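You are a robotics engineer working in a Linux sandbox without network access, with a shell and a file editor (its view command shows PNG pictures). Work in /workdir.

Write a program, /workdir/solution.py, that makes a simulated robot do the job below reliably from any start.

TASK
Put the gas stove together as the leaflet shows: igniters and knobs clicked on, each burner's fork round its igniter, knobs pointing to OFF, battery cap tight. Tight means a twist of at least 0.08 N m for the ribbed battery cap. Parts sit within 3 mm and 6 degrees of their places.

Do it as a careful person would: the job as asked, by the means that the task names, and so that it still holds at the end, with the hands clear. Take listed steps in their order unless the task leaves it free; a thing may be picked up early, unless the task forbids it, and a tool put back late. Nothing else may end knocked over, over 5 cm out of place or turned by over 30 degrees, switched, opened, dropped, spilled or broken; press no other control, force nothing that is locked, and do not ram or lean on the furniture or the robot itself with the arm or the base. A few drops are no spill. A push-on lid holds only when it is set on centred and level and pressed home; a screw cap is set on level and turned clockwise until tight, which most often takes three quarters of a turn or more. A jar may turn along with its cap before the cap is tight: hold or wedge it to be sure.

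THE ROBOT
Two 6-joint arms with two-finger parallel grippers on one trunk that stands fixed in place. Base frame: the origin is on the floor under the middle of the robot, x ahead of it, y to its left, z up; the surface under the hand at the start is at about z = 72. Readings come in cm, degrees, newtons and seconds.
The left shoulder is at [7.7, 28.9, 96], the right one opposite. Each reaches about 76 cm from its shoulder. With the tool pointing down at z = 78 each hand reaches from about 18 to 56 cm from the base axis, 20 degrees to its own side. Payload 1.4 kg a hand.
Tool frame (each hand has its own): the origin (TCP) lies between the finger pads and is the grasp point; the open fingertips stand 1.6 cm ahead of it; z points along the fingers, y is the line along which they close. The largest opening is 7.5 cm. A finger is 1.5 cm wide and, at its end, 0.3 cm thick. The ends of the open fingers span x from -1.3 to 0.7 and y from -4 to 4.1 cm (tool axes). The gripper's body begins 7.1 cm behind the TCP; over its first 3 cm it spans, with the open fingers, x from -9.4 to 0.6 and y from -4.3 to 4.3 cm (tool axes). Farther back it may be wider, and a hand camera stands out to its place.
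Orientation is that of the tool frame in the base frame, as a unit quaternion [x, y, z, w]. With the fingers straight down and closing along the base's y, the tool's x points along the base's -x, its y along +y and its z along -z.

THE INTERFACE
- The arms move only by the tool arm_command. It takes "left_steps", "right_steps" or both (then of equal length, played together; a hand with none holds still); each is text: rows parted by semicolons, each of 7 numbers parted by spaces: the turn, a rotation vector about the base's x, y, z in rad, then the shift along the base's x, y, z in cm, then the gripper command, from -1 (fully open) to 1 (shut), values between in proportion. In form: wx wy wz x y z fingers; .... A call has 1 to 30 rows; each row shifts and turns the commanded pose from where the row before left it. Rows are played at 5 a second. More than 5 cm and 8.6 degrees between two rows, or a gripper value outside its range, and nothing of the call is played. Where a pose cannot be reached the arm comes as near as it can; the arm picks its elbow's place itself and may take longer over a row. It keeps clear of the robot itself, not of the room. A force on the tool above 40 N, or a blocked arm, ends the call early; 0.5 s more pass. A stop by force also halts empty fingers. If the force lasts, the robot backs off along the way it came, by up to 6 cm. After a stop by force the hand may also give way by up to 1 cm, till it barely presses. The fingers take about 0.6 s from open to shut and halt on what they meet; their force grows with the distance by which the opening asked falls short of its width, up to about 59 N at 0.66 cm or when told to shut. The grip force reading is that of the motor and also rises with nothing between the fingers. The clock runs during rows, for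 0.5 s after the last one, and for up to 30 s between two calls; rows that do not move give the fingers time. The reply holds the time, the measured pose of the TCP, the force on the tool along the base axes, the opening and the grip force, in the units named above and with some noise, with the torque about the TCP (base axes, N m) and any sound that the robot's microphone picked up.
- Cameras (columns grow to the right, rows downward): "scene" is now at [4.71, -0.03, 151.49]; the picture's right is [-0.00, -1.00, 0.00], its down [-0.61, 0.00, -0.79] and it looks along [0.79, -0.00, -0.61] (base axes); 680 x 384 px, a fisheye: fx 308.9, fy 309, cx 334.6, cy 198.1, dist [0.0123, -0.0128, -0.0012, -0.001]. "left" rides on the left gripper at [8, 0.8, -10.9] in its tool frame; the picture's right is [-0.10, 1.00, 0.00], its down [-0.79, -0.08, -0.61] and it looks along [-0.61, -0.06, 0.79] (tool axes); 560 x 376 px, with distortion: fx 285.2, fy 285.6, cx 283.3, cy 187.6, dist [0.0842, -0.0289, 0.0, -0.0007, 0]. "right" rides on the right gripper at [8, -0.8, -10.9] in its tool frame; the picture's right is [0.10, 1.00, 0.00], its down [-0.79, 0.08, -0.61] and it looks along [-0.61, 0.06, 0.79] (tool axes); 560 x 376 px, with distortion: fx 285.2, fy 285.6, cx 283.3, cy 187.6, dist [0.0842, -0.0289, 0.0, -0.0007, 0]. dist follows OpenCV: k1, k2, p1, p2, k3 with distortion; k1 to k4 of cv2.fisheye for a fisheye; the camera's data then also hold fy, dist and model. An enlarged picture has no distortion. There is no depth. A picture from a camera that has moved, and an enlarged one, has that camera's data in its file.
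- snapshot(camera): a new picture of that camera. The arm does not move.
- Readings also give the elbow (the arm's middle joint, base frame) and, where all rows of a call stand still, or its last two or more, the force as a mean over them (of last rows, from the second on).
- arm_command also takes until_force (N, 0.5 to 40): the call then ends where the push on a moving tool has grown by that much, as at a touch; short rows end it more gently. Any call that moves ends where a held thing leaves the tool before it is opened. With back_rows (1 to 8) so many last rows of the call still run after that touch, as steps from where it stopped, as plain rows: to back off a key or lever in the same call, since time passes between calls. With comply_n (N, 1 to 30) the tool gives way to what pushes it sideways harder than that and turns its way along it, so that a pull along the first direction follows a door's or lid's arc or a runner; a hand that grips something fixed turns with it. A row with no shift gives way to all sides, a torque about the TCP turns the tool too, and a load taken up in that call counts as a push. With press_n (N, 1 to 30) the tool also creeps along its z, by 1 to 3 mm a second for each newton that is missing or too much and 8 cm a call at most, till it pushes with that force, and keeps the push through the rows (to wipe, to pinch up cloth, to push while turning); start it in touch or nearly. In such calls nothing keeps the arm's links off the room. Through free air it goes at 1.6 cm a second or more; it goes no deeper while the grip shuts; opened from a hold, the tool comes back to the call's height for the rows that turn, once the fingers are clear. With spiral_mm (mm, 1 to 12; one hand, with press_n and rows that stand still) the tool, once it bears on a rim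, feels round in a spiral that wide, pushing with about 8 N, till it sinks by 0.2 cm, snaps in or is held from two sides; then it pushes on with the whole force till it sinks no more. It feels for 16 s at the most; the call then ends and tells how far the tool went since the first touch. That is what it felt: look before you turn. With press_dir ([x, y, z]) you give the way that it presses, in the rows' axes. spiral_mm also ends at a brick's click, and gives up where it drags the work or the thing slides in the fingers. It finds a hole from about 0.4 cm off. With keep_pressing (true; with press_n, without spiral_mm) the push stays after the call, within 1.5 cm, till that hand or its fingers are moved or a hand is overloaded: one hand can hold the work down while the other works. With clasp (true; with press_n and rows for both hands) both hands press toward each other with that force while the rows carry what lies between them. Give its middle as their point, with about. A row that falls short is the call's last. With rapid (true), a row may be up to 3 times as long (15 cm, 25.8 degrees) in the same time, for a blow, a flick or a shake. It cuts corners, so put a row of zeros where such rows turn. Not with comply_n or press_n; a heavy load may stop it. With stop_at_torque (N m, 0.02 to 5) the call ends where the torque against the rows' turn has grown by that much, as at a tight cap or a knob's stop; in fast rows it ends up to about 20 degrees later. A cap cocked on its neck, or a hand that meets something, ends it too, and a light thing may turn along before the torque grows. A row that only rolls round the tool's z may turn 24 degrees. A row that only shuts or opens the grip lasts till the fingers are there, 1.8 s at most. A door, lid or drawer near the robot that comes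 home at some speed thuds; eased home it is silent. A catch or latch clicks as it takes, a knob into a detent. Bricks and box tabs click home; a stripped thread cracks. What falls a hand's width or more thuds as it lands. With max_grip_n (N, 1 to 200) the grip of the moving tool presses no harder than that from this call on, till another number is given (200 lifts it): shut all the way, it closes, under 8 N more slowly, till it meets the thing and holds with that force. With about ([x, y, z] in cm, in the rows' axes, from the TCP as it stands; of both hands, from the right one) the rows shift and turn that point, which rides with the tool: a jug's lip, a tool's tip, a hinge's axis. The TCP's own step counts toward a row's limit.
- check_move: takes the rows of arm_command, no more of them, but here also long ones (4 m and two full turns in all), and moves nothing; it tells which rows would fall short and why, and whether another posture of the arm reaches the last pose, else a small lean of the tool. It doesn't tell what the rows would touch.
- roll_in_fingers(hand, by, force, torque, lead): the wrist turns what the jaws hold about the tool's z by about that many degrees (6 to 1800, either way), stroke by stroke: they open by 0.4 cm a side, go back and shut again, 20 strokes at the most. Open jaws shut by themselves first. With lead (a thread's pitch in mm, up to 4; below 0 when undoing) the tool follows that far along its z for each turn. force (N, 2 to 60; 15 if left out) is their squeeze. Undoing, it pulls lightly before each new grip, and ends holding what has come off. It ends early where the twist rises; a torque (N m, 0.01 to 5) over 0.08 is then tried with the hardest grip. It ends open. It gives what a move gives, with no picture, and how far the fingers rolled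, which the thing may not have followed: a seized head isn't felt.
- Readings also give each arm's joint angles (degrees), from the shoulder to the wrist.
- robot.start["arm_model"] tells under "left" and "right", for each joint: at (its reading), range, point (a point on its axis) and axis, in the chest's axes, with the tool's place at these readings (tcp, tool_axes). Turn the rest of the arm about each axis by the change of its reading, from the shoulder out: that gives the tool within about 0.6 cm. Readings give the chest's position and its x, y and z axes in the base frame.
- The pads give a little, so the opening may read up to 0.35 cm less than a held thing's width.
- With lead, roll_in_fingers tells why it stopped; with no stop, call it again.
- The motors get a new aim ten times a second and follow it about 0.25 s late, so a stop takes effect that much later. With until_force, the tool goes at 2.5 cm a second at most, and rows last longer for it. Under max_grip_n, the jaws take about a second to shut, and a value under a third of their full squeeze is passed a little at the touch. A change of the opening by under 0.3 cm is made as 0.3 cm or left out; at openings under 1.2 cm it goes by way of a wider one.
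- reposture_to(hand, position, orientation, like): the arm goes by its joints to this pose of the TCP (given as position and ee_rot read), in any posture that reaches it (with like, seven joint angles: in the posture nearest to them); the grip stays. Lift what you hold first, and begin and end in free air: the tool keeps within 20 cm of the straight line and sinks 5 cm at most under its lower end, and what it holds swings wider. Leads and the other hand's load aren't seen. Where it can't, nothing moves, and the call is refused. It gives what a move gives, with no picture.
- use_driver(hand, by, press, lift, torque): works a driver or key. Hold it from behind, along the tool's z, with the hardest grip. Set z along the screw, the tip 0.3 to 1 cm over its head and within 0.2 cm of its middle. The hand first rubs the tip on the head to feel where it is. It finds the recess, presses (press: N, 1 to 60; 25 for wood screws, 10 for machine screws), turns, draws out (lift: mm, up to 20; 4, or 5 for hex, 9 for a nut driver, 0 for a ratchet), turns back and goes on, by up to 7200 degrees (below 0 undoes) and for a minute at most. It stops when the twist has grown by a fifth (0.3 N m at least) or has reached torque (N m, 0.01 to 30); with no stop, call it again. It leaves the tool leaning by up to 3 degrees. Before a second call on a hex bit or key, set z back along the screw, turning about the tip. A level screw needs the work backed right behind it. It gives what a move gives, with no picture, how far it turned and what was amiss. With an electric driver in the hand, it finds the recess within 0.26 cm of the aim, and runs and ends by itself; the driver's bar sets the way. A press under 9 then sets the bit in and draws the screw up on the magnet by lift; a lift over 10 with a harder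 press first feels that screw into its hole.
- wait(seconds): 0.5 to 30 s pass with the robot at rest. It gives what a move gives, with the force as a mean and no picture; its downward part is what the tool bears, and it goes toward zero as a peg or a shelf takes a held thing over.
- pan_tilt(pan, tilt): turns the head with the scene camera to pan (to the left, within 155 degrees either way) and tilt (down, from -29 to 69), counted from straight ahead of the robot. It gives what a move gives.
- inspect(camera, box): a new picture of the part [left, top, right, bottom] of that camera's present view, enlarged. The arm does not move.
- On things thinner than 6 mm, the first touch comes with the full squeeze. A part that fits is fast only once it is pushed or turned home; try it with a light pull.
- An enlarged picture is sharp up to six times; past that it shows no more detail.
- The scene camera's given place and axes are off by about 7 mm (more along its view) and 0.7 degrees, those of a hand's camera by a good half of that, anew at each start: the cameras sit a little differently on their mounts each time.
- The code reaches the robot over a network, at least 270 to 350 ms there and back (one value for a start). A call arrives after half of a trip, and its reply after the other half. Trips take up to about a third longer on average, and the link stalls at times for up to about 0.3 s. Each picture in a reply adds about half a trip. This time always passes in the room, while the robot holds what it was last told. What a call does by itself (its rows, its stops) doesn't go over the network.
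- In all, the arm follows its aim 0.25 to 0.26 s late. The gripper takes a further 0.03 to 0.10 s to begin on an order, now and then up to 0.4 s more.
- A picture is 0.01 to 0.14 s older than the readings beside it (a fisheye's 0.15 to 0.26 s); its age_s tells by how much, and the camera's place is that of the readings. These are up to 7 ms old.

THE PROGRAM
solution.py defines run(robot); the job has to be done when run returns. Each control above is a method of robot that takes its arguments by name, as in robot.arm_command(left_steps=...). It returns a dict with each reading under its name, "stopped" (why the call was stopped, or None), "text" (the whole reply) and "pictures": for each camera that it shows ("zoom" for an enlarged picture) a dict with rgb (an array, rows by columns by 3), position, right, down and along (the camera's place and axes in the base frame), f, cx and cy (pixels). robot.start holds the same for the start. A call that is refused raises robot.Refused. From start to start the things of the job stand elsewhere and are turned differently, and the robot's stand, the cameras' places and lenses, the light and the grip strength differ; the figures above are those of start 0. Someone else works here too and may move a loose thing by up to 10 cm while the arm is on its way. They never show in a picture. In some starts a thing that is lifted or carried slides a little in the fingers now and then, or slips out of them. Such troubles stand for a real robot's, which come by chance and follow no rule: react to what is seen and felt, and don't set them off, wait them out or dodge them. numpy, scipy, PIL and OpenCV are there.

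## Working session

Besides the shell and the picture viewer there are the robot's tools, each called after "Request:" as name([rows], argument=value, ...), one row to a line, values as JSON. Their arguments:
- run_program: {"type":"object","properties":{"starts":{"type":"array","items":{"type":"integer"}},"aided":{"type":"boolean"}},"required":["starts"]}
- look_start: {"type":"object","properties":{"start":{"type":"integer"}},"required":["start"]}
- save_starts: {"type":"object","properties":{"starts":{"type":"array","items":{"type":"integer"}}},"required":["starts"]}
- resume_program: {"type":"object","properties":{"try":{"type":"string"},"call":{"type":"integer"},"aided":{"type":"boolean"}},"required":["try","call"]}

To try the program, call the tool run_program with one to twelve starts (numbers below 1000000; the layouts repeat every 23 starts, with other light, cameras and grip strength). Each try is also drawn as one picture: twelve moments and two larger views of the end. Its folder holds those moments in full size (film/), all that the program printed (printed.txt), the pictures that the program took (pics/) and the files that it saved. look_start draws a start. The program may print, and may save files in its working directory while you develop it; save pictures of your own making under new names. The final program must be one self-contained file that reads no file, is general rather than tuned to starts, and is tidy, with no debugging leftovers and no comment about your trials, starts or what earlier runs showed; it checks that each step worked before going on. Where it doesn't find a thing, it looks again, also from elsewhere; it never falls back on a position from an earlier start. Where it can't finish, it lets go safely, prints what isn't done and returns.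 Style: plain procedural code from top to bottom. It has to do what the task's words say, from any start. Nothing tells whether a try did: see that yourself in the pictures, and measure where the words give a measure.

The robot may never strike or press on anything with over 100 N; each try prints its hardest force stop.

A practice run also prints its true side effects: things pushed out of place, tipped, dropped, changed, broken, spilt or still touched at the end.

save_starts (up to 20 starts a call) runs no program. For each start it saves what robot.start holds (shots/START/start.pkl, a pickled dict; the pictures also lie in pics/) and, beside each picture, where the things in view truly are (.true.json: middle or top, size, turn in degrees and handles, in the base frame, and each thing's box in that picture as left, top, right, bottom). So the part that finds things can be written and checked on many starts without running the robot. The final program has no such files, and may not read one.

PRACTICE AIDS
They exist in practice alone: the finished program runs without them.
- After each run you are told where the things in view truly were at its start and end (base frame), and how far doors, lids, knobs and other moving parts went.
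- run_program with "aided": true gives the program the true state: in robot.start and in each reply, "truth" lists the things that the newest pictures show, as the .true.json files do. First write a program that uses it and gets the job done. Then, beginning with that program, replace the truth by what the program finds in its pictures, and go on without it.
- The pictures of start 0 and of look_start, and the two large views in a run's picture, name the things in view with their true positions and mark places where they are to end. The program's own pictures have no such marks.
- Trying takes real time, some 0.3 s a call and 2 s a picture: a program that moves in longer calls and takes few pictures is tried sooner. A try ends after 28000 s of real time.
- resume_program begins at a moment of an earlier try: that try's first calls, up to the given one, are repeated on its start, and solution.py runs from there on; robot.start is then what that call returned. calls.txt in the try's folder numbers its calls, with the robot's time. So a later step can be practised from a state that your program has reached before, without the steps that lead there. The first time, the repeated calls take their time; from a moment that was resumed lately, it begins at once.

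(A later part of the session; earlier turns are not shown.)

```bash
cd /workdir; cat src/h_plan.py src/z_run.py
```

```text
# ---------------------------------------------------------------- choosing grasps

PAD, NIBS = np.array([-.1, 0, 1.05]), np.array([(.6, 0, 1.6), (-.86, 0, 1.5)])
TILTS = [*range(0, 46, 5), 48, 51, 54, 56, 58, 60, -6, -12, -17, -23, -30]
EASY, BLOCKED = 80, 200


def grasp(kind, part, yaw, tilt, side=1):
    """The tool's pose in a part's frame. A drip ring is pinched across its sloping flange, from one side."""
    R = tool_rotation(yaw, tilt)
    if kind == 'drip ring':
        R = turn(UP * yaw) @ turn((-52 * side, 0, 0)) @ tool_rotation(0, 0)
        return frame(turn(UP * yaw) @ (0, 6.5 * side, 1.34) - R @ PAD, R)
    back = 3.4 if kind == 'pan support' else .09 * max(tilt - 50, 0)
    return frame((*(turn(UP * yaw) @ (-back, 0, 0) - R @ PAD)[:2], part['tip'] - (NIBS @ R[2]).min()), R)


def grasp_yaws(kind, part, radial):
    """The directions, in a part's frame, from which it can be taken by an arm that comes from the radial one."""
    if kind == 'drip ring':
        return np.arange(0, 360, 10)
    fixed = {'knob': (90, 270), 'pan support': (45, 135, 225, 315)} if part['tip'] else {}
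    return [yaw for yaw in fixed.get(kind, radial + np.arange(-60, 61, 10))
            if abs(wrap(yaw - radial)) < 110 and not (kind.endswith('head') and abs(wrap(yaw, 180)) < 40)]


def obstacles(job, skip=None):
    """What the gripper must keep clear of, as boxes with round corners: pose, half sizes, radius, height."""
    stove = job['stove']
    found = [(stove, (20, 12.6), .4, TOP), (stove @ frame((22, 6.5, 0)), (1.2, 0), .5, 3.5)]
    found += [(stove @ frame((x, PANEL_Y, 0)), (0, 0), 1., TOP + 1.9) for x in (-BURNER_X, 0, BURNER_X)]
    placed = [(kind, stove @ seat) for kind, seat in job['seated']]
    for kind, T in placed + [(thing['kind'], thing['pose']) for thing in job['things'] if thing is not skip]:
        size = ((12.5, 2), 0) if kind == 'rack' else ((0, 0), SHAPES[kind]['radius'])
        found.append((T, *size, SHAPES[kind]['height']))
    return found


def clearance(boxes, points):
    """For each point, its distance from the nearest box."""
    gaps = [np.full(len(points), 99.)]
    for T, half, radius, height in boxes:
        local = apply(inverse(T), points)
        beside = length(np.maximum(np.abs(local[:, :2]) - half, 0)) - radius
        gaps.append(np.hypot(np.maximum(beside, 0), np.maximum(local[:, 2] - height, 0)))
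    return np.min(gaps, 0)


def finger_points(opening, tips):
    """Points all over the outer faces of the fingers."""
    corners = np.array([(-.86, .32, 1.5), (.48, .32, 1.58), (.48, .8, -1.1), (-4.4, 1.9, -2.5), (.48, 1.65, -3),
                        (-9.4, 2.5, -6.8), (.6, 2.5, -8)])[0 if tips else 2:] + (0, opening / 2, 0)
    points = np.vstack([np.linspace(a, b, 6) for k, a in enumerate(corners) for b in corners[k + 1:k + 5]])
    return np.vstack([points, points * (1, -1, 1)])


def posture_cost(arm, T, fingers, ground, boxes, margin):
    """How awkward a pose of the tool is: the wrist's swing, an arm with less than the margin to spare,
    and nearness to things other than the ground."""
    q, spare = angles_for(arm, T)
    if spare < margin - 1.2 or not feasible(arm, q):
        return np.inf
    camera = apply(T, [arm['mount'][:3, 3], arm['mount'][:3, 3] + (-1, 0, -2.5)])
    higher = [box for box in boxes if box[0][2, 3] + box[3] > ground + .1]
    gap = min(clearance(boxes, camera).min() - 1.9, camera[:, 2].min() - TABLE - 1.3, clearance(higher, apply(T, fingers)).min())
    strain = abs(q[4] - 90) / 2 + abs(q[5]) / 12 + 30 * max(margin - spare, 0) + max(q[2] - 140, 0)
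    return strain + 25 * max(1 - gap, 0) ** 2 + BLOCKED * (gap < .15)


def end_yaws(kind, free, yaw, radial):
    """The turns about its axis that a part may have at its goal. The fingers must miss the sockets round a well."""
    if kind == 'drip ring':
        return [quarter + aside - yaw for quarter in range(0, 360, 90) for aside in (-20, -10, 0, 10, 20)]
    return radial - yaw + np.arange(-60, 61, 10) if free else np.arange(0, 360, SHAPES[kind]['period'])


def plan_move(job, thing, part, goals, wish=None):
    """The cheapest way to take a thing to one of the goals, with its last pose in the stove's frame.
    With a wish, the goals are only places on the way, where the thing is to come as near to that pose as it can."""
    kind, period = thing['kind'], SHAPES[thing['kind']]['period']
    best, boxes, fetch = dict(cost=np.inf), obstacles(job, thing), wish is not None
    opened, shut = finger_points(min(part['width'] + part['play'], 7.5), True), finger_points(part['width'] + 1, fetch)
    ways = [(0, 1), (0, -1)] if kind == 'drip ring' else [(tilt, 1) for tilt in TILTS if tilt <= part['steep']]
    for tilt, side in ways:
        for arm in ready_arms(job) if abs(tilt) < best['cost'] else ():
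            yaws = grasp_yaws(kind, part, heading(arm, thing['pose'][:3, 3]) - yaw_of(thing['pose']))
            picks = [(abs(tilt) + posture_cost(arm, thing['pose'] @ grasp(kind, part, yaw, tilt, side), opened,
                                               thing['pose'][2, 3], boxes, 1.4 if fetch else 2), yaw) for yaw in yaws]
            for cost, yaw in sorted(picks)[:None if period else 1]:
                G = grasp(kind, part, yaw, tilt, side)
                ends = [goal @ upright((0, 0, 0), extra) for goal in goals if cost < best['cost']
                        for extra in end_yaws(kind, fetch or not period, yaw, heading(arm, goal[:3, 3]) - yaw_of(goal))]
                for end in ends:
                    total = cost + (shortfall(end, wish, period) if fetch else 0)
                    if total < best['cost']:
                        total += posture_cost(arm, raised(end @ G, part['stop']), shut, end[2, 3], boxes,
                                              4 if kind == 'battery cap' and not fetch else 2.2)
                    if total < best['cost']:
                        best = dict(cost=total, thing=thing, part=part, arm=arm, grasp=G, fetch=fetch,
                                    end=inverse(job['stove']) @ end)
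    return best


def shortfall(T, wish, period):
    return length(T[:3, 3] - wish[:3, 3]) / 2 + (abs(wrap(yaw_of(T) - yaw_of(wish), period)) * .7 if period else 0)


def free_places(job, thing, near, shun=None):
    """Some places to stand a thing on: on the stove's panel, and on the table within the outline of the first layout."""
    radius, boxes = SHAPES[thing['kind']]['radius'], obstacles(job, thing)
    grid = table_grid(job['stove'][:3, 3], 60, 2.)
    grid = grid[clearance(boxes, grid) > radius + (4 if radius < 4 else 1.5)]
    grid = grid[[cv2.pointPolygonTest(job['outline'], tuple(point[:2]), True) > radius for point in grid]]
    grid = grid[length(grid - shun) > radius + 18] if shun is not None else grid
    places = []
    for point in grid[np.argsort(length(grid - near))]:
        if len(places) < 4 and all(length(point - place) > 6 for place in places):
            places.append(point)
    panel = apply(job['stove'], [(x, -9.5, TOP) for x in (-16.3, -4.7, 4.7, 16.3)])
    places += list(panel[clearance(boxes[1:], panel) > radius + .8]) if radius < 3 and shun is None else []
    return [upright(place) for place in places]


def candidates(job, kind):
    return [thing for thing in job['things'] if thing['kind'] == kind]


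def next_move(job, kind, goal, detours):
    """Take the nearest such part to the goal if that is easy, or if there have been enough detours;
    else bring it nearer or turn it; else clear away what hinders both."""
    if not candidates(job, kind):
        raise Setback(f'no {kind} is to be seen')
    thing = min(candidates(job, kind), key=lambda thing: length(thing['pose'][:3, 3] - goal[:3, 3]))

    def options(job):
        direct = plan_move(job, thing, HANDLING[thing['kind']], [goal])
        if direct['cost'] < (EASY if detours < 2 else BLOCKED if detours < 4 else np.inf) or thing['kind'] not in FETCHING:
            return direct
        fetch = plan_move(job, thing, FETCHING[thing['kind']], free_places(job, thing, goal[:3, 3]), goal)
        return fetch if fetch['cost'] < BLOCKED else direct

    plan = options(job)
    for other in sorted(job['things'], key=lambda other: length(other['pose'][:3, 3] - thing['pose'][:3, 3]))[1:5]:
        if plan['cost'] >= BLOCKED and other['kind'] in FETCHING and detours < 4:
            if options(dict(job, things=[kept for kept in job['things'] if kept is not other]))['cost'] < BLOCKED:
                wish = upright(other['pose'][:3, 3], yaw_of(job['stove']))
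                places = free_places(job, other, wish[:3, 3], thing['pose'][:3, 3])
                plan = min(plan, plan_move(job, other, FETCHING[other['kind']], places, wish), key=lambda plan: plan['cost'])
    if plan['cost'] == np.inf:
        raise Setback(f"the {thing['kind']} is out of reach")
    note('plan', plan['thing']['kind'], plan['fetch'], plan['cost'], plan['arm']['name'], 180 - lean_of(plan['grasp']))  # dev
    return plan
# ---------------------------------------------------------------- the job

def steps():
    """The leaflet's steps in order: the part, and the side of the stove that it goes on."""
    sized = lambda part: [('large ' + part, -1), ('small ' + part, 1)]
    both = lambda part: [(part, -1), (part, 1)]
    return (both('igniter') + both('mixer tube') + both('drip ring') + sized('burner head') + sized('flame ring')
            + sized('burner cap') + both('bezel') + [('battery', 0)] + both('knob') + [('battery cap', 0)] + both('pan support'))


def look_again(job):
    """Find what has gone from its place: with the head, and then from elsewhere with the hands."""
    job['stale'] = False
    make_room(job)
    survey(job)
    if not any(arm['held'] for arm in job['arms'].values()):
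        search_by_hand(job)


def back_off(job, arm):
    """Rise clear after a setback. A part that has slipped out is first looked for where it was taken."""
    held = arm['held']
    if held and not holds(arm, held):
        job['things'].append(held['thing'])
        job['slots'] += [held['thing']['slot']] if 'slot' in held['thing'] else []
        arm['held'] = None
    rise_clear(arm)


def fit_part(job, kind, side):
    """Bring a part to its seat, by way of other places if need be, and try again after a setback.
    Tells whether it sits there."""
    plan, detours, searches = None, 0, 0
    for _ in range(14):
        try:
            holding = plan and plan['arm']['held']
            if job['stale'] or not (holding or candidates(job, kind)):
                searches += 1
                if searches > 3:
                    break
                look_again(job)
            if not holding:
                plan = None
                plan = next_move(job, kind, job['stove'] @ seat_of(kind, side), detours)
                if not come_over(job, plan):
                    continue
                take(job, plan)
            if plan['fetch']:
                set_down(job, plan['arm'], job['stove'] @ plan['end'])
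                detours += 1
                checkpoint(job, 'fetched')  # dev
                continue
            DEV['seat'] = plan['end']  # dev
            seated = put(job, plan['arm'], plan['end'])
            job['seated'] += [(kind, plan['end'])] * int(seated)
            return seated
        except Setback as trouble:
            print(f'Setback: {trouble}')
            note('SETBACK', trouble, level=0)  # dev
            if plan:
                keep('setback', hand_picture(plan['arm']), [])  # dev
                back_off(job, plan['arm'])
            if DEV['n'] > 1700: break  # dev
    return False


def begin(job):
    """Find the stove and the parts, and calibrate both arms."""
    make_room(job)
    survey(job)
    for arm in job['arms'].values():
        calibrate(job, arm)
    search_by_hand(job)
    job['outline'] = outline_of(job)


def stand_down(job):
    """Put down whatever is still held, and take the hands clear."""
    for arm in job['arms'].values():
        for _ in range(3):
            try:
                if arm['held']:
                    set_down(job, arm, arm['held']['thing']['pose'])
                park(arm)
                break
            except Setback as trouble:
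                print(f'Setback: {trouble}')
                back_off(job, arm)


def run(robot):
    robot = Proxy(robot)  # dev
    unsure = set(SIDE)
    job = dict(robot=robot, arms={name: new_arm(robot, name, unsure) for name in SIDE}, stove=None, things=[],
               seated=[], lost=list(ON_TABLE), slots=list(IN_RACK), stale=False)
    if RESUME: job = restore(robot)  # dev
    try:
        begin(job)
        for kind, side in steps():
            if not wanted_step(job, kind, side): continue  # dev
            if not fit_part(job, kind, side):
                break
    except (Setback, robot.Refused) as trouble:
        print(f'Stopped: {trouble}')
    checkpoint(job, 'end')  # dev
    stand_down(job)
    for kind, side in steps()[len(job['seated']):]:
        print(f"Not done: the {kind} {('in the middle', 'on the right', 'on the left')[side]}")
```

```bash
cd /workdir; cat src/i_handle.py
```

```text
# ---------------------------------------------------------------- measuring parts

def picture_of(arm, kind, T, margin):
    r, h = SHAPES[kind]['radius'], SHAPES[kind]['height']
    corners = apply(T, [(x, y, z) for x, y in ((r, 0), (-r, 0), (0, r), (0, -r)) for z in (0, h)])
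    return hand_picture(arm, corners if r < 4 else None, margin)


def look_at_thing(job, arm, thing, doubt, least=.45):
    """Measure where a loose thing stands. Tells whether the hand's camera confirms at least that share of it."""
    kind = thing['kind']
    picture = picture_of(arm, kind, thing['pose'], 18 + 25 * np.sqrt(doubt[3, 3] + doubt[4, 4]))
    rack = [(SHAPES['rack'], other['pose']) for other in job['things'] if other['kind'] == 'rack']
    T, share, doubt = fit_thing(picture, kind, thing['pose'], doubt, rack)
    note('thing', kind, share, twist_of(T @ inverse(thing['pose']), T[:3, 3]), T[2, 3] - TABLE)  # dev
    keep('thing', picture, [(kind, T)])  # dev
    if share > least:
        thing.update(pose=T, doubt=doubt)
    return share > least


def held_pose(arm):
    return tool_pose(arm) @ arm['held']['in_hand']


def look_at_held(arm):
    """Measure how a part sits in the fingers: about as it was gripped, unless it has plainly slid between the pads."""
    held = arm['held']
    picture, tool = picture_of(arm, held['kind'], held_pose(arm), 25), tool_pose(arm)
    firm, axes = spread(1.3, 1.3, 1, .18, .18, .05 if held['rests'] else .12), np.kron(np.eye(2), tool[:3, :3])
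    expected, T, share = held_pose(arm), None, 0
    for swing, slide in ((0, 0), (6, .3), (18, .4)):
        if share < .8:
            doubt = firm + axes @ spread(swing / 6, swing, swing / 6, slide, 0, slide) @ axes.T
            pose, confirmed, _ = fit_pose(picture, SHAPES[held['kind']], expected, doubt, pivot=apply(tool, PAD))
            note('held', confirmed, twist_of(inverse(tool) @ pose @ inverse(held['in_hand']), PAD))  # dev
            if confirmed > share + .12 + swing / 200 and length(twist_of(pose @ inverse(expected), apply(tool, PAD))[3:]) < 1.2:
                T, share = pose, confirmed
    keep('held', picture, [(held['kind'], expected), (held['kind'], expected if T is None else T)])  # dev
    if share > .45:
        held['in_hand'] = inverse(tool) @ T
    return share > .45


def look_at_stove(job, arm, extra=()):
    """The stove's pose as this hand's camera has it now, or None if it is not there."""
    picture, tool, held = hand_picture(arm), tool_pose(arm), arm['held']
    others = standing(job) + list(extra) + ([(SHAPES[held['kind']], held_pose(arm))] if held else [])
    T, share, _ = fit_pose(picture, SHAPES['stove'], job['stove'], spread(.4, .4, .7, .3, .3, .2), others, tool[:3, 3])
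    note('stove', share, twist_of(T @ inverse(job['stove']), tool[:3, 3]), np.sqrt(np.diag(_)) * 10)  # dev
    keep('stove', picture, [('stove', T)] + ([(held['kind'], held_pose(arm))] if held else []))  # dev
    return T if share > .42 else None


def seat_pose(job, arm, seat):
    stove = look_at_stove(job, arm)
    if stove is None:
        job['stale'] = True
        raise Setback('the stove is not where it was')
    return stove @ seat


def look_at_seat(job, arm, kind, seat):
    """Whether a part that was let go sits on its seat."""
    stove = look_at_stove(job, arm, [(SHAPES[kind], job['stove'] @ seat)])
    stove = job['stove'] if stove is None else stove
    picture = picture_of(arm, kind, stove @ seat, 25)
    others = [(SHAPES[other], stove @ place) for other, place in job['seated']] + [(SHAPES['stove'], stove)]
    T, share, _ = fit_pose(picture, SHAPES[kind], stove @ seat, spread(2, 2, 3, .08, .08, .4), others)
    miss = twist_of(inverse(stove) @ T @ inverse(seat), seat[:3, 3])
    note('seated', kind, share, miss)  # dev
    note('   truth', true_of(job['stove'] @ seat, kind))  # dev
    keep('seated', picture, [('stove', stove), (kind, T)])  # dev
    return share > .4 and length(miss[3:]) < .35 and length(miss[:2]) < 5


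# ---------------------------------------------------------------- taking and putting

def backed(kind, T, distance):
    """A pose of the tool, drawn back the way it comes to a part of this kind."""
    return T @ frame(-UP * distance) if kind == 'drip ring' else raised(T, distance)


def holds(arm, part):
    return abs(arm['width'] - part['width'] + .15) < .45


def reach_under(arm, T):
    """Slide the open fingers along their length onto a drip ring's flange."""
    for _ in range(3):
        short = (inverse(tool_pose(arm)) @ T)[2, 3]
        note('short', short)  # dev
        if short < .15:
            return
        glide(arm, straight(arm, T @ frame(UP * (.15 if short > 1 else .3))), 2)
        settle(arm, T, PAD, .2, along=T[:3, 2], pulses=4)


def come_down(arm, T, rests=False):
    """Bring the open fingers the last bit of the way, from just above a pose."""
    settle(arm, T, PAD, .15)
    drop = apply(tool_pose(arm), PAD)[2] - apply(T, PAD)[2]
    if rests:
        touch_down(arm, drop, PAD)
    elif drop > .25:
        lower_by_shoulder(arm, drop, PAD, .7)


def come_over(job, plan):
    """Bring the open fingers over the plan's thing. Tells whether it stands as the plan has it."""
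    arm, thing, part, G = (plan[key] for key in ('arm', 'thing', 'part', 'grasp'))
    kind, planned, slack = thing['kind'], thing['pose'], 3 if 'doubt' in thing else 1
    make_room(job, arm)
    set_opening(arm, part['width'] + part['play'])
    travel(arm, backed(kind, planned @ G, SHAPES[kind]['height'] - part['tip'] + 2.2))
    lean, height = (1.2, .3) if kind == 'drip ring' else (.4, .15)
    if not any(look_at_thing(job, arm, thing, spread(lean, lean, yaw if SHAPES[kind]['period'] else .01, shift, shift, height), least)
               for yaw, shift, least in ((7, .7, .45), (20, 1.6, .6))):
        lose(job, thing)
        raise Setback(f'the {kind} is not where it was')
    return (length(thing['pose'][:2, 3] - planned[:2, 3]) < .8 * slack and can_reach(arm, thing['pose'] @ G, 0)
            and abs(wrap(yaw_of(thing['pose']) - yaw_of(planned))) < 4 * slack)


def close_on(job, arm, thing, part, G):
    """Look at a thing from close by, bring the fingers round it and shut them."""
    kind, ring = thing['kind'], thing['kind'] == 'drip ring'
    glide(arm, straight(arm, backed(kind, thing['pose'] @ G, 1.4)), 2) if ring else poise(arm, thing['pose'] @ G, PAD)
    if not any(look_at_thing(job, arm, thing, thing['doubt'] + spread(.2, .2, .01, shift, shift, height))
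               for shift, height in ((.08, .15 if ring else .06), (.7, .3))):
        raise Setback(f'the {kind} is not seen well')
    T = thing['pose'] @ G
    reach_under(arm, T) if ring else come_down(arm, T, part['rests'])
    note('down', twist_of(tool_pose(arm) @ inverse(T), T[:3, 3]), arm['force'])  # dev
    if length(apply(tool_pose(arm), PAD) - apply(T, PAD)) > .9:
        raise Setback(f'the fingers do not get round the {kind}')
    squeeze(arm, part['grip'])


def take(job, plan):
    """Grip the plan's thing and lift it. A drip ring that feels thick is held by a corner only, and is taken farther round."""
    arm, thing, part, G = (plan[key] for key in ('arm', 'thing', 'part', 'grasp'))
    kind = thing['kind']
    close_on(job, arm, thing, part, G)
    if kind == 'drip ring' and arm['width'] > .715:
        note('thick', arm['width'])  # dev
        open_to(arm, part['width'] + part['play'])
        glide(arm, straight(arm, backed(kind, tool_pose(arm), 2)), 2)
        fingers, boxes = finger_points(part['width'] + part['play'], True), obstacles(job, thing)
        thing['pose'] = min((thing['pose'] @ upright((0, 0, 0), yaw) for yaw in (11, -11)),
                            key=lambda T: posture_cost(arm, T @ G, fingers, T[2, 3], boxes, 1.5))
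        close_on(job, arm, thing, part, G)
    gap = apply(tool_pose(arm), NIBS)[:, 2].min() - thing['pose'][2, 3] - part['tip']
    in_hand = inverse(tool_pose(arm)) @ raised(thing['pose'], gap * part['rests'])
    note('gripped', arm['width'], twist_of(in_hand @ G, PAD), 'gap', gap)  # dev
    in_hand[1, 3] -= apply(in_hand, apply(G, PAD))[1]
    if not holds(arm, part):
        raise Setback(f'the {kind} is not in the fingers')
    arm['held'] = dict(part, kind=kind, thing=thing, in_hand=in_hand, gripped=in_hand, depth=G[2, 3], clicked=False)
    job['things'] = [other for other in job['things'] if other is not thing]
    job['slots'] = [slot for slot in job['slots'] if slot != thing.get('slot')]
    glide(arm, straight(arm, raised(tool_pose(arm), 3)), 1.5)


def let_go(arm):
    kind = arm['held']['kind']
    open_to(arm, arm['held']['width'] + min(arm['held']['play'], 1.2))
    if arm['name'] in arm['unsure']:
        renew_aim(arm, (backed(kind, arm['read'], 3) - arm['read'])[:3, 3])
    else:
        glide(arm, straight(arm, backed(kind, tool_pose(arm), 3.5)), 2)


def height_over(arm, goal):
    return held_pose(arm)[2, 3] - goal[2, 3]


def set_down(job, arm, end):
    """Stand the held thing on a free place. If it hangs askew, it comes level as it touches."""
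    held = arm['held']
    hand = end @ inverse(held['gripped'])
    hang = end[2, 3] - apply(hand @ held['in_hand'], SHAPES[held['kind']]['points'])[:, 2].min()
    travel(arm, raised(hand, 1 + max(hang, 0)))
    touch_down(arm, tool_pose(arm)[2, 3] - hand[2, 3], held['gripped'][:3, 3])
    T = tool_pose(arm) @ held['gripped']
    job['things'].append(dict(kind=held['kind'], pose=upright((*T[:2, 3], end[2, 3]), yaw_of(T))))
    let_go(arm)


def enter(job, arm, seat, rim, passed):
    """Lower the held part past a rim. Where it lands on the rim, that touch tells how far it is from
    the camera, and the next try is aimed anew. Gives the seat's pose."""
    held, shape = arm['held'], SHAPES[arm['held']['kind']]
    goal = seat_pose(job, arm, seat)
    for nudge in ((0, 0), (0, 0), (.2, 0), (-.2, 0), (0, .15), (0, -.15), (.4, 0), (-.4, 0)):
        aside = frame(turn(UP * heading(arm, goal[:3, 3])) @ (*nudge, 0))
        aim, point = raised(aside @ goal, rim) @ inverse(held['in_hand']), held['in_hand'][:3, 3]
        if height_over(arm, goal) > rim + 1 or lean_of(inverse(goal) @ held_pose(arm)) > 4:
            poise(arm, aim, point)
        if settle(arm, aim, point, held['aim'], min(1, 4 / shape['radius']) if shape['period'] else 99) > .5:
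            note('far off')  # dev
            glide(arm, straight(arm, raised(tool_pose(arm), 1.5)), 1.5)
            continue
        report(arm, goal, 'aimed', True)  # dev
        lower_by_shoulder(arm, height_over(arm, goal) - rim + .75, point, 2.5)
        goal = seat_pose(job, arm, seat)
        if passed < height_over(arm, goal) < rim - .1:
            lower_by_shoulder(arm, .5, point, 2.5)
        report(arm, goal, 'entered', True)  # dev
        if height_over(arm, goal) >= passed:
            ray = apply(tool_pose(arm), point) - apply(tool_pose(arm), arm['mount'][:3, 3])
            farther = np.clip(.85 * (rim - height_over(arm, goal)) / ray[2], -.04, .04)
            held['in_hand'] = frame(tool_pose(arm)[:3, :3].T @ ray * farther) @ held['in_hand']
        elif length((held_pose(arm) - goal)[:2, 3]) < .7:
            return goal
        glide(arm, straight(arm, raised(tool_pose(arm), 2)), 1.5)
        look_at_held(arm)
    raise Setback(f"the {held['kind']} does not go into its place")


def push_home(arm):
    """Push the held part straight down, briefly and harder each time, until it has clicked."""
    held, q = arm['held'], arm['q']
    for force in range(held['push'], 33, 4):
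        if not held['clicked']:
            push = yielding(arm, q, -UP * force, held['in_hand'][:3, 3])
            try:
                play(arm, [q + push * share for share in (.3, .65, 1, 1, .5, 0)])
            except Setback:
                break
            report(arm, DEV['goal'], f'pushed {force}', True)  # dev
    if not held['clicked']:
        raise Setback(f"the {held['kind']} does not click")


def stroke_poses(job, arm):
    """The poses, by their turn from the present one, through which the hand can turn the held cap clockwise."""
    axis, start, boxes = held_pose(arm)[:3, 3], tool_pose(arm), obstacles(job)
    radial, fingers = wrap(heading(arm, axis) - yaw_of(start) - 180), finger_points(5, False)
    poses = {yaw: twist(np.r_[0, 0, yaw, 0, 0, 0], axis) @ start for yaw in radial + np.arange(80, -81, -8)}
    runs = [{}]
    for yaw, T in poses.items():
        if posture_cost(arm, raised(T, -.8), fingers, TABLE + TOP + 2, boxes, 2.6) < BLOCKED:
            runs[-1][yaw] = T
        else:
            runs.append({})
    return max(runs, key=len)


def screw_home(job, arm):
    """Turn the held cap clockwise, stroke by stroke, until it meets a twist well over the one asked,
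    and meets a harder one early in the next stroke."""
    held, poses, torque = arm['held'], stroke_poses(job, arm), .12
    stroke = [T for yaw, T in poses.items() if yaw < -5]
    for _ in range(40 if len(poses) > 3 else 0):
        start = None
        try:
            if not arm['held']:
                first, *stroke = [raised(T, -.8) for T in poses.values()]
                if arm['name'] in arm['unsure']:
                    renew_aim(arm)
                glide(arm, straight(arm, first), 7)
                come_down(arm, first)
                note('regrip', twist_of(tool_pose(arm) @ inverse(first), apply(first, PAD)))  # dev
                squeeze(arm, held['grip'])
                arm['held'] = held
            if stroke and holds(arm, held):
                start = tool_pose(arm)
                glide(arm, [angles_for(arm, T)[0] for T in stroke], 7, -UP * 2, PAD, stop_at_torque=torque)
                torque = .12
        except Setback as trouble:
            if 'torque' in str(trouble) and start is not None:
                note('turned', wrap(yaw_of(start) - yaw_of(tool_pose(arm))), torque)  # dev
                if torque > .12 and abs(wrap(yaw_of(start) - yaw_of(tool_pose(arm)))) < 40:
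                    return
                torque = .18
        note('stroke', _, len(stroke), torque, 'lag', twist_of(tool_pose(arm) @ inverse(stroke[-1] if stroke else tool_pose(arm)), tool_pose(arm)[:3, 3]), arm['torque'], arm['force'], arm['width'])  # dev
        open_to(arm, 5)
    raise Setback('the battery cap does not get tight')


def put(job, arm, seat):
    """Bring the held part to its seat, fasten it and let go. Tells whether it sits right; one that does not
    and only lies on its seat is gripped again."""
    held, kind = arm['held'], arm['held']['kind']
    travel(arm, raised(job['stove'] @ seat, held['hover']) @ inverse(held['in_hand']))
    seen, slid = look_at_held(arm), length(turn_of(held['in_hand'][:3, :3] @ held['gripped'][:3, :3].T))
    if 'slot' not in held['thing'] and not (seen and slid < 10 and can_reach(arm, job['stove'] @ seat @ inverse(held['in_hand']), .5)):
        set_down(job, arm, held['thing']['pose'])
        raise Setback(f'the {kind} has slid in the fingers')
    for rim, passed in held['rims']:
        goal = enter(job, arm, seat, rim, passed)
    DEV['goal'] = goal  # dev
    drop = height_over(arm, goal) - held['stop']
    if drop > .5:
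        glide(arm, straight(arm, raised(tool_pose(arm), -drop)), .7, -UP * 2, held['in_hand'][:3, 3])
        report(arm, goal, 'lowered', True)  # dev
    if held['push']:
        push_home(arm)
    if kind == 'battery cap':
        screw_home(job, arm)
    released = tool_pose(arm)
    let_go(arm)
    if look_at_seat(job, arm, kind, seat):
        return True
    glide(arm, [drawn_in(arm, raised(tool_pose(arm), 5))])
    seated = look_at_seat(job, arm, kind, seat)
    if seated or held['push'] or kind in ('drip ring', 'battery cap'):
        return seated
    set_opening(arm, held['width'] + held['play'])
    poise(arm, released, PAD)
    come_down(arm, released)
    squeeze(arm, held['grip'])
    arm['held'] = held
    raise Setback(f'the {kind} does not sit right')
```

```bash
cd /workdir; cat src/d_vision.py src/e_find.py
```

```text
# ---------------------------------------------------------------- pictures

def read_picture(data):
    R = Rotation.from_matrix(np.column_stack([data['right'], data['down'], data['along']])).as_matrix()
    rgb = np.asarray(data['rgb'], np.float32)
    return dict(pose=frame(data['position'], R), focus=np.array([data['f'], data.get('fy', data['f'])]),
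                middle=np.array([data['cx'], data['cy']]), dist=data.get('dist'), model=data.get('model'),
                rgb=cv2.GaussianBlur(rgb, (0, 0), .8), size=np.array(rgb.shape[1::-1]),
                raw=np.asarray(data['rgb'], np.uint8),  # dev
                hidden=np.zeros(rgb.shape[:2], np.uint8))


def lens(picture, points):
    """Pixels of points given in the camera's frame."""
    xy = points[..., :2] / np.maximum(points[..., 2:], 1e-2)
    r2, k = np.sum(xy * xy, -1, keepdims=True), picture['dist']
    if picture['model'] == 'fisheye':
        r = np.sqrt(r2) + 1e-9
        t2 = np.arctan(r) ** 2
        xy = xy * np.sqrt(t2) * (1 + t2 * (k[0] + t2 * (k[1] + t2 * (k[2] + t2 * k[3])))) / r
    elif picture['model'] == 'radial':
        r2, p = np.minimum(r2, 2.2), np.array([k[3], k[2]])
        xy = xy * (1 + r2 * (k[0] + r2 * (k[1] + r2 * k[4])) + 2 * np.clip(xy @ p, -.01, .01)[..., None]) + r2 * p
    return xy * picture['focus'] + picture['middle']


def project(picture, points):
    return lens(picture, apply(inverse(picture['pose']), points))


def in_view(picture, pixels):
    cell = np.clip(pixels + .5, 0, picture['size'] - 1).astype(int)
    within = ((pixels > 3) & (pixels < picture['size'] - 4)).all(-1)
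    return within & (picture['hidden'][cell[..., 1], cell[..., 0]] == 0)


def normals(picture, points, tangents):
    pixels = project(picture, points)
    along = project(picture, points + .01 * tangents) - pixels
    return pixels, along[:, ::-1] * (-1, 1) / (length(along)[:, None] + 1e-12)


def direction_of(across):
    return np.round(np.arctan2(across[:, 1], across[:, 0]) / (np.pi / 8)).astype(int) % 8


def edge_maps(picture, blur):
    """How strongly each pixel lies on an edge, for eight directions of the edge's normal."""
    if 'edges' not in picture:
        gx, gy = (cv2.Sobel(picture['rgb'], cv2.CV_32F, *order) / 8 for order in ((1, 0), (0, 1)))
        xx, xy, yy = (gx * gx).sum(2), (gx * gy).sum(2), (gy * gy).sum(2)
        strength, angle = np.sqrt(xx + yy), np.arctan2(2 * xy, xx - yy) / 2
        strength = strength / (strength + 10)
        picture['edges'] = [np.where(picture['hidden'], .06, strength * np.cos(angle - k * np.pi / 8) ** 8)
                            .astype(np.float32) for k in range(8)]
    grow = np.ones((2 * int(blur / 2 + .5) + 1,) * 2)
    return np.array([cv2.GaussianBlur(cv2.dilate(layer, grow), (0, 0), blur * .7) for layer in picture['edges']])


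def find_edges(picture, pixels, across, reach):
    """Along each normal, the offset of the best edge within reach, and whether there is one."""
    offsets = np.arange(-reach - 1, reach + 1.01, .5)
    line = (pixels[:, None] + offsets[:, None] * across[:, None]).astype(np.float32)
    colours = cv2.remap(picture['rgb'], line[..., 0], line[..., 1], cv2.INTER_CUBIC, borderMode=cv2.BORDER_REPLICATE)
    slope = length(colours[:, 2:] - colours[:, :-2])
    before, here, after = slope[:, :-2], slope[:, 1:-1], slope[:, 2:]
    offsets = offsets[2:-2]
    merit = np.where((here > before) & (here >= after), here * np.exp(-.5 * (offsets / (.6 * reach)) ** 2), 0)
    best = np.arange(len(pixels)), merit.argmax(1)
    fine = .25 * (before - after)[best] / np.minimum((before - 2 * here + after)[best], -1e-6)
    return offsets[best[1]] + np.clip(fine, -.5, .5), (merit[best] > 2.5) & in_view(picture, pixels)


def visible_edges(picture, shape, T, others):
    eye = picture['pose'][:3, 3]
    points, tangents = edges(shape, apply(inverse(T), eye))
    points, tangents = apply(T, points), tangents @ T[:3, :3].T
    seen = apply(inverse(picture['pose']), points)[:, 2] > 3
    for other, place in others:
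        seen &= ~blocked(other, apply(inverse(place), points), apply(inverse(place), eye))
    return points[seen], tangents[seen]


def search_pose(picture, points, tangents, doubt, pivot):
    """The motion, drawn from the doubt and narrowed in rounds, that best lays the points on the picture's edges."""
    random = np.random.default_rng(0)
    pixels, across = normals(picture, points, tangents)
    keep = np.flatnonzero((np.abs(pixels - picture['size'] / 2) < picture['size'] * .6).all(1))
    if len(keep) < 12:
        return np.zeros(6)
    keep = random.permutation(keep)[:220]
    layer = direction_of(across[keep])
    root, weight, view = np.linalg.cholesky(doubt).T, np.linalg.inv(doubt), inverse(picture['pose'])
    tries, blur, scale = random.normal(size=(2000, 6)) @ root * 1.2, None, .4
    tries[0] = 0
    while True:
        moved = (points[keep] - pivot) @ turn(tries[:, :3]).transpose(0, 2, 1) + (pivot + tries[:, None, 3:])
        where = lens(picture, apply(view, moved))
        blur = np.clip(np.median(length(where - pixels[keep])) / 5, 2.5, 12) if blur is None else blur * .6
        cell = np.clip(where + .5, 0, picture['size'] - 1).astype(int)
        score = edge_maps(picture, blur)[layer, cell[..., 1], cell[..., 0]]
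        score = np.where((np.abs(cell - where) < 1).all(-1), score, .06).mean(1)
        best = tries[np.argsort(.002 * np.sum(tries @ weight * tries, 1) - score)[:20]]
        if blur < 1.6:
            return best[0]
        tries = np.vstack([best, np.repeat(best, 45, 0) + random.normal(size=(900, 6)) @ root * scale])
        scale *= .5


def fit_pose(picture, shape, T, doubt, others=(), pivot=None, search=True):
    """Fit a shape's pose to the picture, from T with the given covariance of twists about the pivot.
    Gives the pose, the share of its edges that the picture confirms, and the doubt that is left."""
    pivot = apply(T, UP * shape['height'] / 2) if pivot is None else pivot
    x, start = np.zeros(6), T
    if search:
        x = search_pose(picture, *visible_edges(picture, shape, T, others), doubt, pivot)
    zoom = np.clip(picture['focus'][0] / 600, 1, 1.6)
    # Blur and shading shift an outline slightly, so its size tells the distance only roughly.
    depth = np.r_[0, 0, 0, pivot - picture['pose'][:3, 3]] * .025 / max(shape['radius'], shape['height'] / 2)
    for reach in np.array([5, 3.5, 2.5, 2.5]) * zoom:
        T = twist(x, pivot) @ start
        if reach > 3 * zoom:
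            points, tangents = visible_edges(picture, shape, T, others)
            points, tangents = apply(start @ inverse(T), points), tangents @ T[:3, :3] @ start[:3, :3].T
        if len(points) < 12:
            return start, 0., doubt
        pixels, across = normals(picture, apply(twist(x, pivot), points), tangents @ turn(x[:3]).T)
        offsets, found = find_edges(picture, pixels, across, reach)
        goal = pixels + offsets[:, None] * across
        for _ in range(3):
            misses = [np.sum((project(picture, apply(twist(x + dx, pivot), points)) - goal) * across, 1)[found]
                      for dx in np.vstack([np.zeros(6), 1e-3 * np.eye(6)])]
            slopes = (np.array(misses[1:]) - misses[0]) / 1e-3
            trust = 1 / (1 + (misses[0] / (.25 * reach)) ** 2) / zoom ** 2
            information = slopes * trust @ slopes.T
            evidence = information @ x - slopes @ (trust * misses[0])
            x = np.linalg.solve(information + np.linalg.inv(doubt + np.outer(depth, depth)), evidence)
    share = np.sum(np.abs(misses[0]) < .8 * zoom) / max(in_view(picture, pixels).sum(), 25)
    x = doubt @ np.linalg.solve(doubt + np.outer(depth, depth), x)
    information = np.linalg.solve(np.eye(6) + information @ np.outer(depth, depth), information)
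    return twist(x, pivot) @ start, share, np.linalg.inv(information + np.linalg.inv(doubt))
# ---------------------------------------------------------------- finding things

def colours(picture):
    """How far each pixel looks like the table, and like light, black and brass things, judged against the table's
    own colour. What is dark and has the table's tint may be a shadow or a black thing."""
    if 'colours' not in picture:
        rgb = picture['rgb'] + 2
        green = (rgb[..., 1] > 1.1 * rgb[..., 0]) & (rgb[..., 1] > 1.05 * rgb[..., 2])
        red, light, blue = np.log(rgb / np.median(rgb[green] if green.any() else rgb[0], 0)).transpose(2, 0, 1)
        dark, tinted = light < -.8, red - light > .11
        brass = tinted & (blue - red < -.55)
        picture['colours'] = dict(table=~tinted * np.where(dark, .6, 1), black=(dark & ~brass) * np.where(tinted, 1, .7),
                                  brass=brass, light=tinted & ~dark & ~brass)
    return picture['colours']


def share_of(picture, colour, points):
    """The share of the points that show a colour; a point out of sight counts as a third."""
    pixels = project(picture, points)
    cell = np.clip(pixels + .5, 0, picture['size'] - 1).astype(int)
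    return np.where(in_view(picture, pixels), colours(picture)[colour][cell[..., 1], cell[..., 0]], .33).mean(-1)


def samples(shape):
    """Points that show a shape's colour from above, and points in the air around it."""
    if 'body' not in shape:
        reach = shape['radius'] + 1.4
        points = np.random.default_rng(0).uniform((-reach, -reach, 0), (reach, reach, shape['height']), (60000, 3))
        solid = inside(shape, points)
        upper = ~inside(shape, points + UP * .2) & (points[:, 2] > .4 * shape['height'])
        shape['body'] = points[solid & (upper | (shape['colour'] == 'black'))][:70]
        beside = [inside(shape, points + .7 * np.array([np.cos(a), np.sin(a), 0])) for a in np.arange(8) * np.pi / 4]
        shape['air'] = points[~solid & np.any(beside, 0)][:200]
    return shape['body'], shape['air']


def likeness(picture, kind, places, yaw):
    """From -1 to 1, how well the colours at these nearby places match a thing of this kind."""
    shape, R = SHAPES[kind], turn(UP * yaw)
    body, air = samples(shape)
    eye = (picture['pose'][:3, 3] - places.mean(0)) @ R
    air = air[~blocked(shape, air, eye) & ~blocked(shape, air, eye, -1)]
    body, air = (places[:, None] + points @ R.T for points in (body, air))
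    around = share_of(picture, 'table', air) - share_of(picture, shape['colour'], air)
    return share_of(picture, shape['colour'], body) + (around - 1) / 2


def table_grid(middle, reach, step):
    x, y = np.meshgrid(np.arange(-reach, reach, step), np.arange(-reach, reach, step))
    return np.c_[middle[0] + x.ravel(), middle[1] + y.ravel(), np.full(x.size, TABLE)]


def hide(picture, points, margin):
    """Leave out the part of a picture that lies within these points' outline."""
    points = apply(inverse(picture['pose']), points)
    if (points[:, 2] > 1).sum() > 2:
        hull = cv2.convexHull(np.clip(lens(picture, points[points[:, 2] > 1]), -9000, 9000).astype(np.int32))
        cv2.fillPoly(picture['hidden'], [hull], 1)
        cv2.polylines(picture['hidden'], [hull], True, 1, 2 * margin)
        picture.pop('edges', None)


def pointer_merit(picture, T):
    """Below zero unless a knob's fin is plainly brighter on the side where its pointer should be."""
    line = np.array([(0, y, 2.6) for y in (-1.3, -.9, -.5, .5, .9, 1.3)])
    cell = np.clip(project(picture, apply(T, line)) + .5, 0, picture['size'] - 1).astype(int)
    brightness = picture['rgb'][cell[:, 1], cell[:, 0], 1]
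    return np.clip(np.log((brightness[:3].mean() + 5) / (brightness[3:].mean() + 5)) - 1.2, -1, .1)


def find_fin(picture, T):
    """A knob's pose, turned so that its fin lies on the picture's edges and its pointer on a bright line."""
    poses, merits, maps = [T @ upright((0, 0, 0), yaw) for yaw in range(0, 360, 8)], [], edge_maps(picture, 2)
    for pose in poses:
        pixels, across = normals(picture, *visible_edges(picture, SHAPES['knob'], pose, ()))
        cell = np.clip(pixels + .5, 0, picture['size'] - 1).astype(int)
        merits.append(maps[direction_of(across), cell[:, 1], cell[:, 0]].mean() + pointer_merit(picture, pose) / 8)
    return poses[np.argmax(merits)]


def find_fork(picture, kind, T):
    """A burner head's pose, turned so that its fork lies on the picture's edges and on a light colour."""
    along, maps = -SHAPES[kind]['radius'] - np.linspace(.15, 1.3, 6), edge_maps(picture, 1.5)
    prongs, gaps, sides = ([(x, y, 2.3) for x in across for y in along]
                           for across in ((-.85, .85), (-1.6, 0, 1.6), (-1.08, -.62, .62, 1.08)))
    poses, merits = [T @ upright((0, 0, 0), yaw) for yaw in range(0, 360, 3)], []
    for pose in poses:
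        pixels, across = normals(picture, apply(pose, sides), pose[:3, 1])
        cell = np.clip(pixels + .5, 0, picture['size'] - 1).astype(int)
        light = share_of(picture, 'light', apply(pose, prongs)) - share_of(picture, 'light', apply(pose, gaps)) / 2
        merits.append(maps[direction_of(across), cell[:, 1], cell[:, 0]].mean() + light / 2)
    return poses[np.argmax(merits)]


def find_prongs(picture, T):
    """A pan support's pose, turned so that its prongs lie on black."""
    prongs = [(x * a, y * a, 4.5) for a in np.linspace(1.8, 4.8, 9) for x in (-1, 1) for y in (-1, 1)]
    return max((T @ upright((0, 0, 0), yaw) for yaw in sorted(range(-45, 45, 3), key=abs)),
               key=lambda pose: share_of(picture, 'black', apply(pose, prongs)))


def fit_thing(picture, kind, T, doubt, others=()):
    """As fit_pose, for a loose thing whose fork, prongs or pointer may lie another way than T has it."""
    fit = fit_pose(picture, SHAPES[kind], T, doubt, others)
    if kind.endswith(('head', 'support', 'knob')) and fit[1] > 0:
        turned = (find_fin(picture, fit[0]) if kind == 'knob' else
                  find_fork(picture, kind, fit[0]) if kind.endswith('head') else find_prongs(picture, fit[0]))
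        if abs(wrap(yaw_of(turned) - yaw_of(fit[0]))) > 5:
            again = fit_pose(picture, SHAPES[kind], upright((*turned[:2, 3], T[2, 3]), yaw_of(turned)),
                             doubt / 4 + spread(0, 0, 3, 0, 0, 0), others)
            return max(again, fit, key=lambda fit: fit[1] + pointer_merit(picture, fit[0])) if kind == 'knob' else again
    return fit


def refine(picture, kind, place, yaw):
    """The merit and the pose of a thing that stands near a place."""
    T, share, _ = fit_thing(picture, kind, upright(place, yaw), spread(.2, .2, 15, .4, .4, .1))
    return share + likeness(picture, kind, T[None, :3, 3], yaw_of(T))[0] + (kind == 'knob') * pointer_merit(picture, T), T


def sightings(picture, kind, grid, count):
    """Likely poses of things of a kind on the table, each with its merit."""
    shape, found = SHAPES[kind], []
    step = {'rack': 6, 'pan support': 15}.get(kind, 30)
    for yaw in np.arange(0, 180 if kind == 'knob' else shape['period'] or 1, step):
        body, air = (points @ turn(UP * yaw).T for points in samples(shape))
        places = grid[share_of(picture, shape['colour'], grid[:, None] + body[:3]) > .3]
        places = places[share_of(picture, shape['colour'], places[:, None] + body[:12]) > .5]
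        places = places[share_of(picture, 'table', places[:, None] + air[:30]) > .15]
        cells = np.round(places[:, :2] / (.14 * (picture['pose'][2, 3] - TABLE))) @ (1, 1000)
        for cell in np.unique(cells):
            near = places[cells == cell]
            found += [(merit, place, yaw) for merit, place in zip(likeness(picture, kind, near, yaw), near) if merit > .4]
    chosen = []
    for merit, place, yaw in sorted(found, key=lambda item: -item[0]):
        if len(chosen) < count and all(length(place - other[:3, 3]) > shape['radius'] + 1.5 for _, other in chosen):
            chosen.append(refine(picture, kind, place, yaw))
    return chosen


def find_things(pictures, wanted, grid):
    """Poses of the wanted kinds (a list, with repeats) among the grid's places. Big things are found first
    and then left out of the pictures, so that no piece of them passes for a small thing."""
    things, wanted = [], list(wanted)
    for least, most in ((4, 99), (2, 4), (0, 2)):
        kinds = {kind for kind in wanted if least < SHAPES[kind]['radius'] <= most}
        found = []
        for picture in pictures:
            places = grid[in_view(picture, project(picture, grid))]
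            found += [(merit, kind, T) for kind in kinds
                      for merit, T in sightings(picture, kind, places, wanted.count(kind) + 1 + (most < 5))]
        for merit, kind, T in sorted(found, key=lambda item: -item[0]):
            free = all(length(T[:3, 3] - thing['pose'][:3, 3]) > 2.5 for thing in things)
            note('sighting', kind, merit, T[:3, 3], yaw_of(T), free and kind in wanted, level=2)  # dev
            if merit > 1.1 and kind in wanted and free:
                wanted.remove(kind)
                things.append(dict(kind=kind, pose=T))
                for picture in pictures:
                    hide(picture, apply(T, SHAPES[kind]['points']), 1)
    return things


def find_stove(picture):
    """The stove's rough pose: a light top with two dark wells, and free table in front and at the sides."""
    top = [(x, y, TOP) for x in (-18.5, 0, 18.5) for y in (-11.5, -4, 3.7, 11.5)] + [(x, -4, TOP) for x in (-10, 10)]
    floor = [(x + a, BURNER_Y + b, 3.2) for x in (-10, 10) for a, b in ((-3, 1), (3, 1), (-2, 3.5), (2, 3.5))]
    around = [(x, y, TOP) for x in (-22.5, 22.5) for y in (-8, 0, 10)] + [(x, -14.5, 0) for x in (-18, -14, 14, 18)]
    grid, best = table_grid((50, 0), 80, 1.), (.5, None)
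    grid = grid[share_of(picture, 'light', grid[:, None] + np.array(top)[5:7]) > .4]
    for yaw in range(-150, -29, 5):
        merit = sum(share_of(picture, colour, grid[:, None] + np.array(points) @ turn(UP * yaw).T)
                    for colour, points in (('light', top), ('black', floor), ('table', around))) / 3
        if len(grid) and merit.max() > best[0]:
            best = merit.max(), upright(grid[merit > merit.max() - .01].mean(0), yaw)
    return best[1]
```

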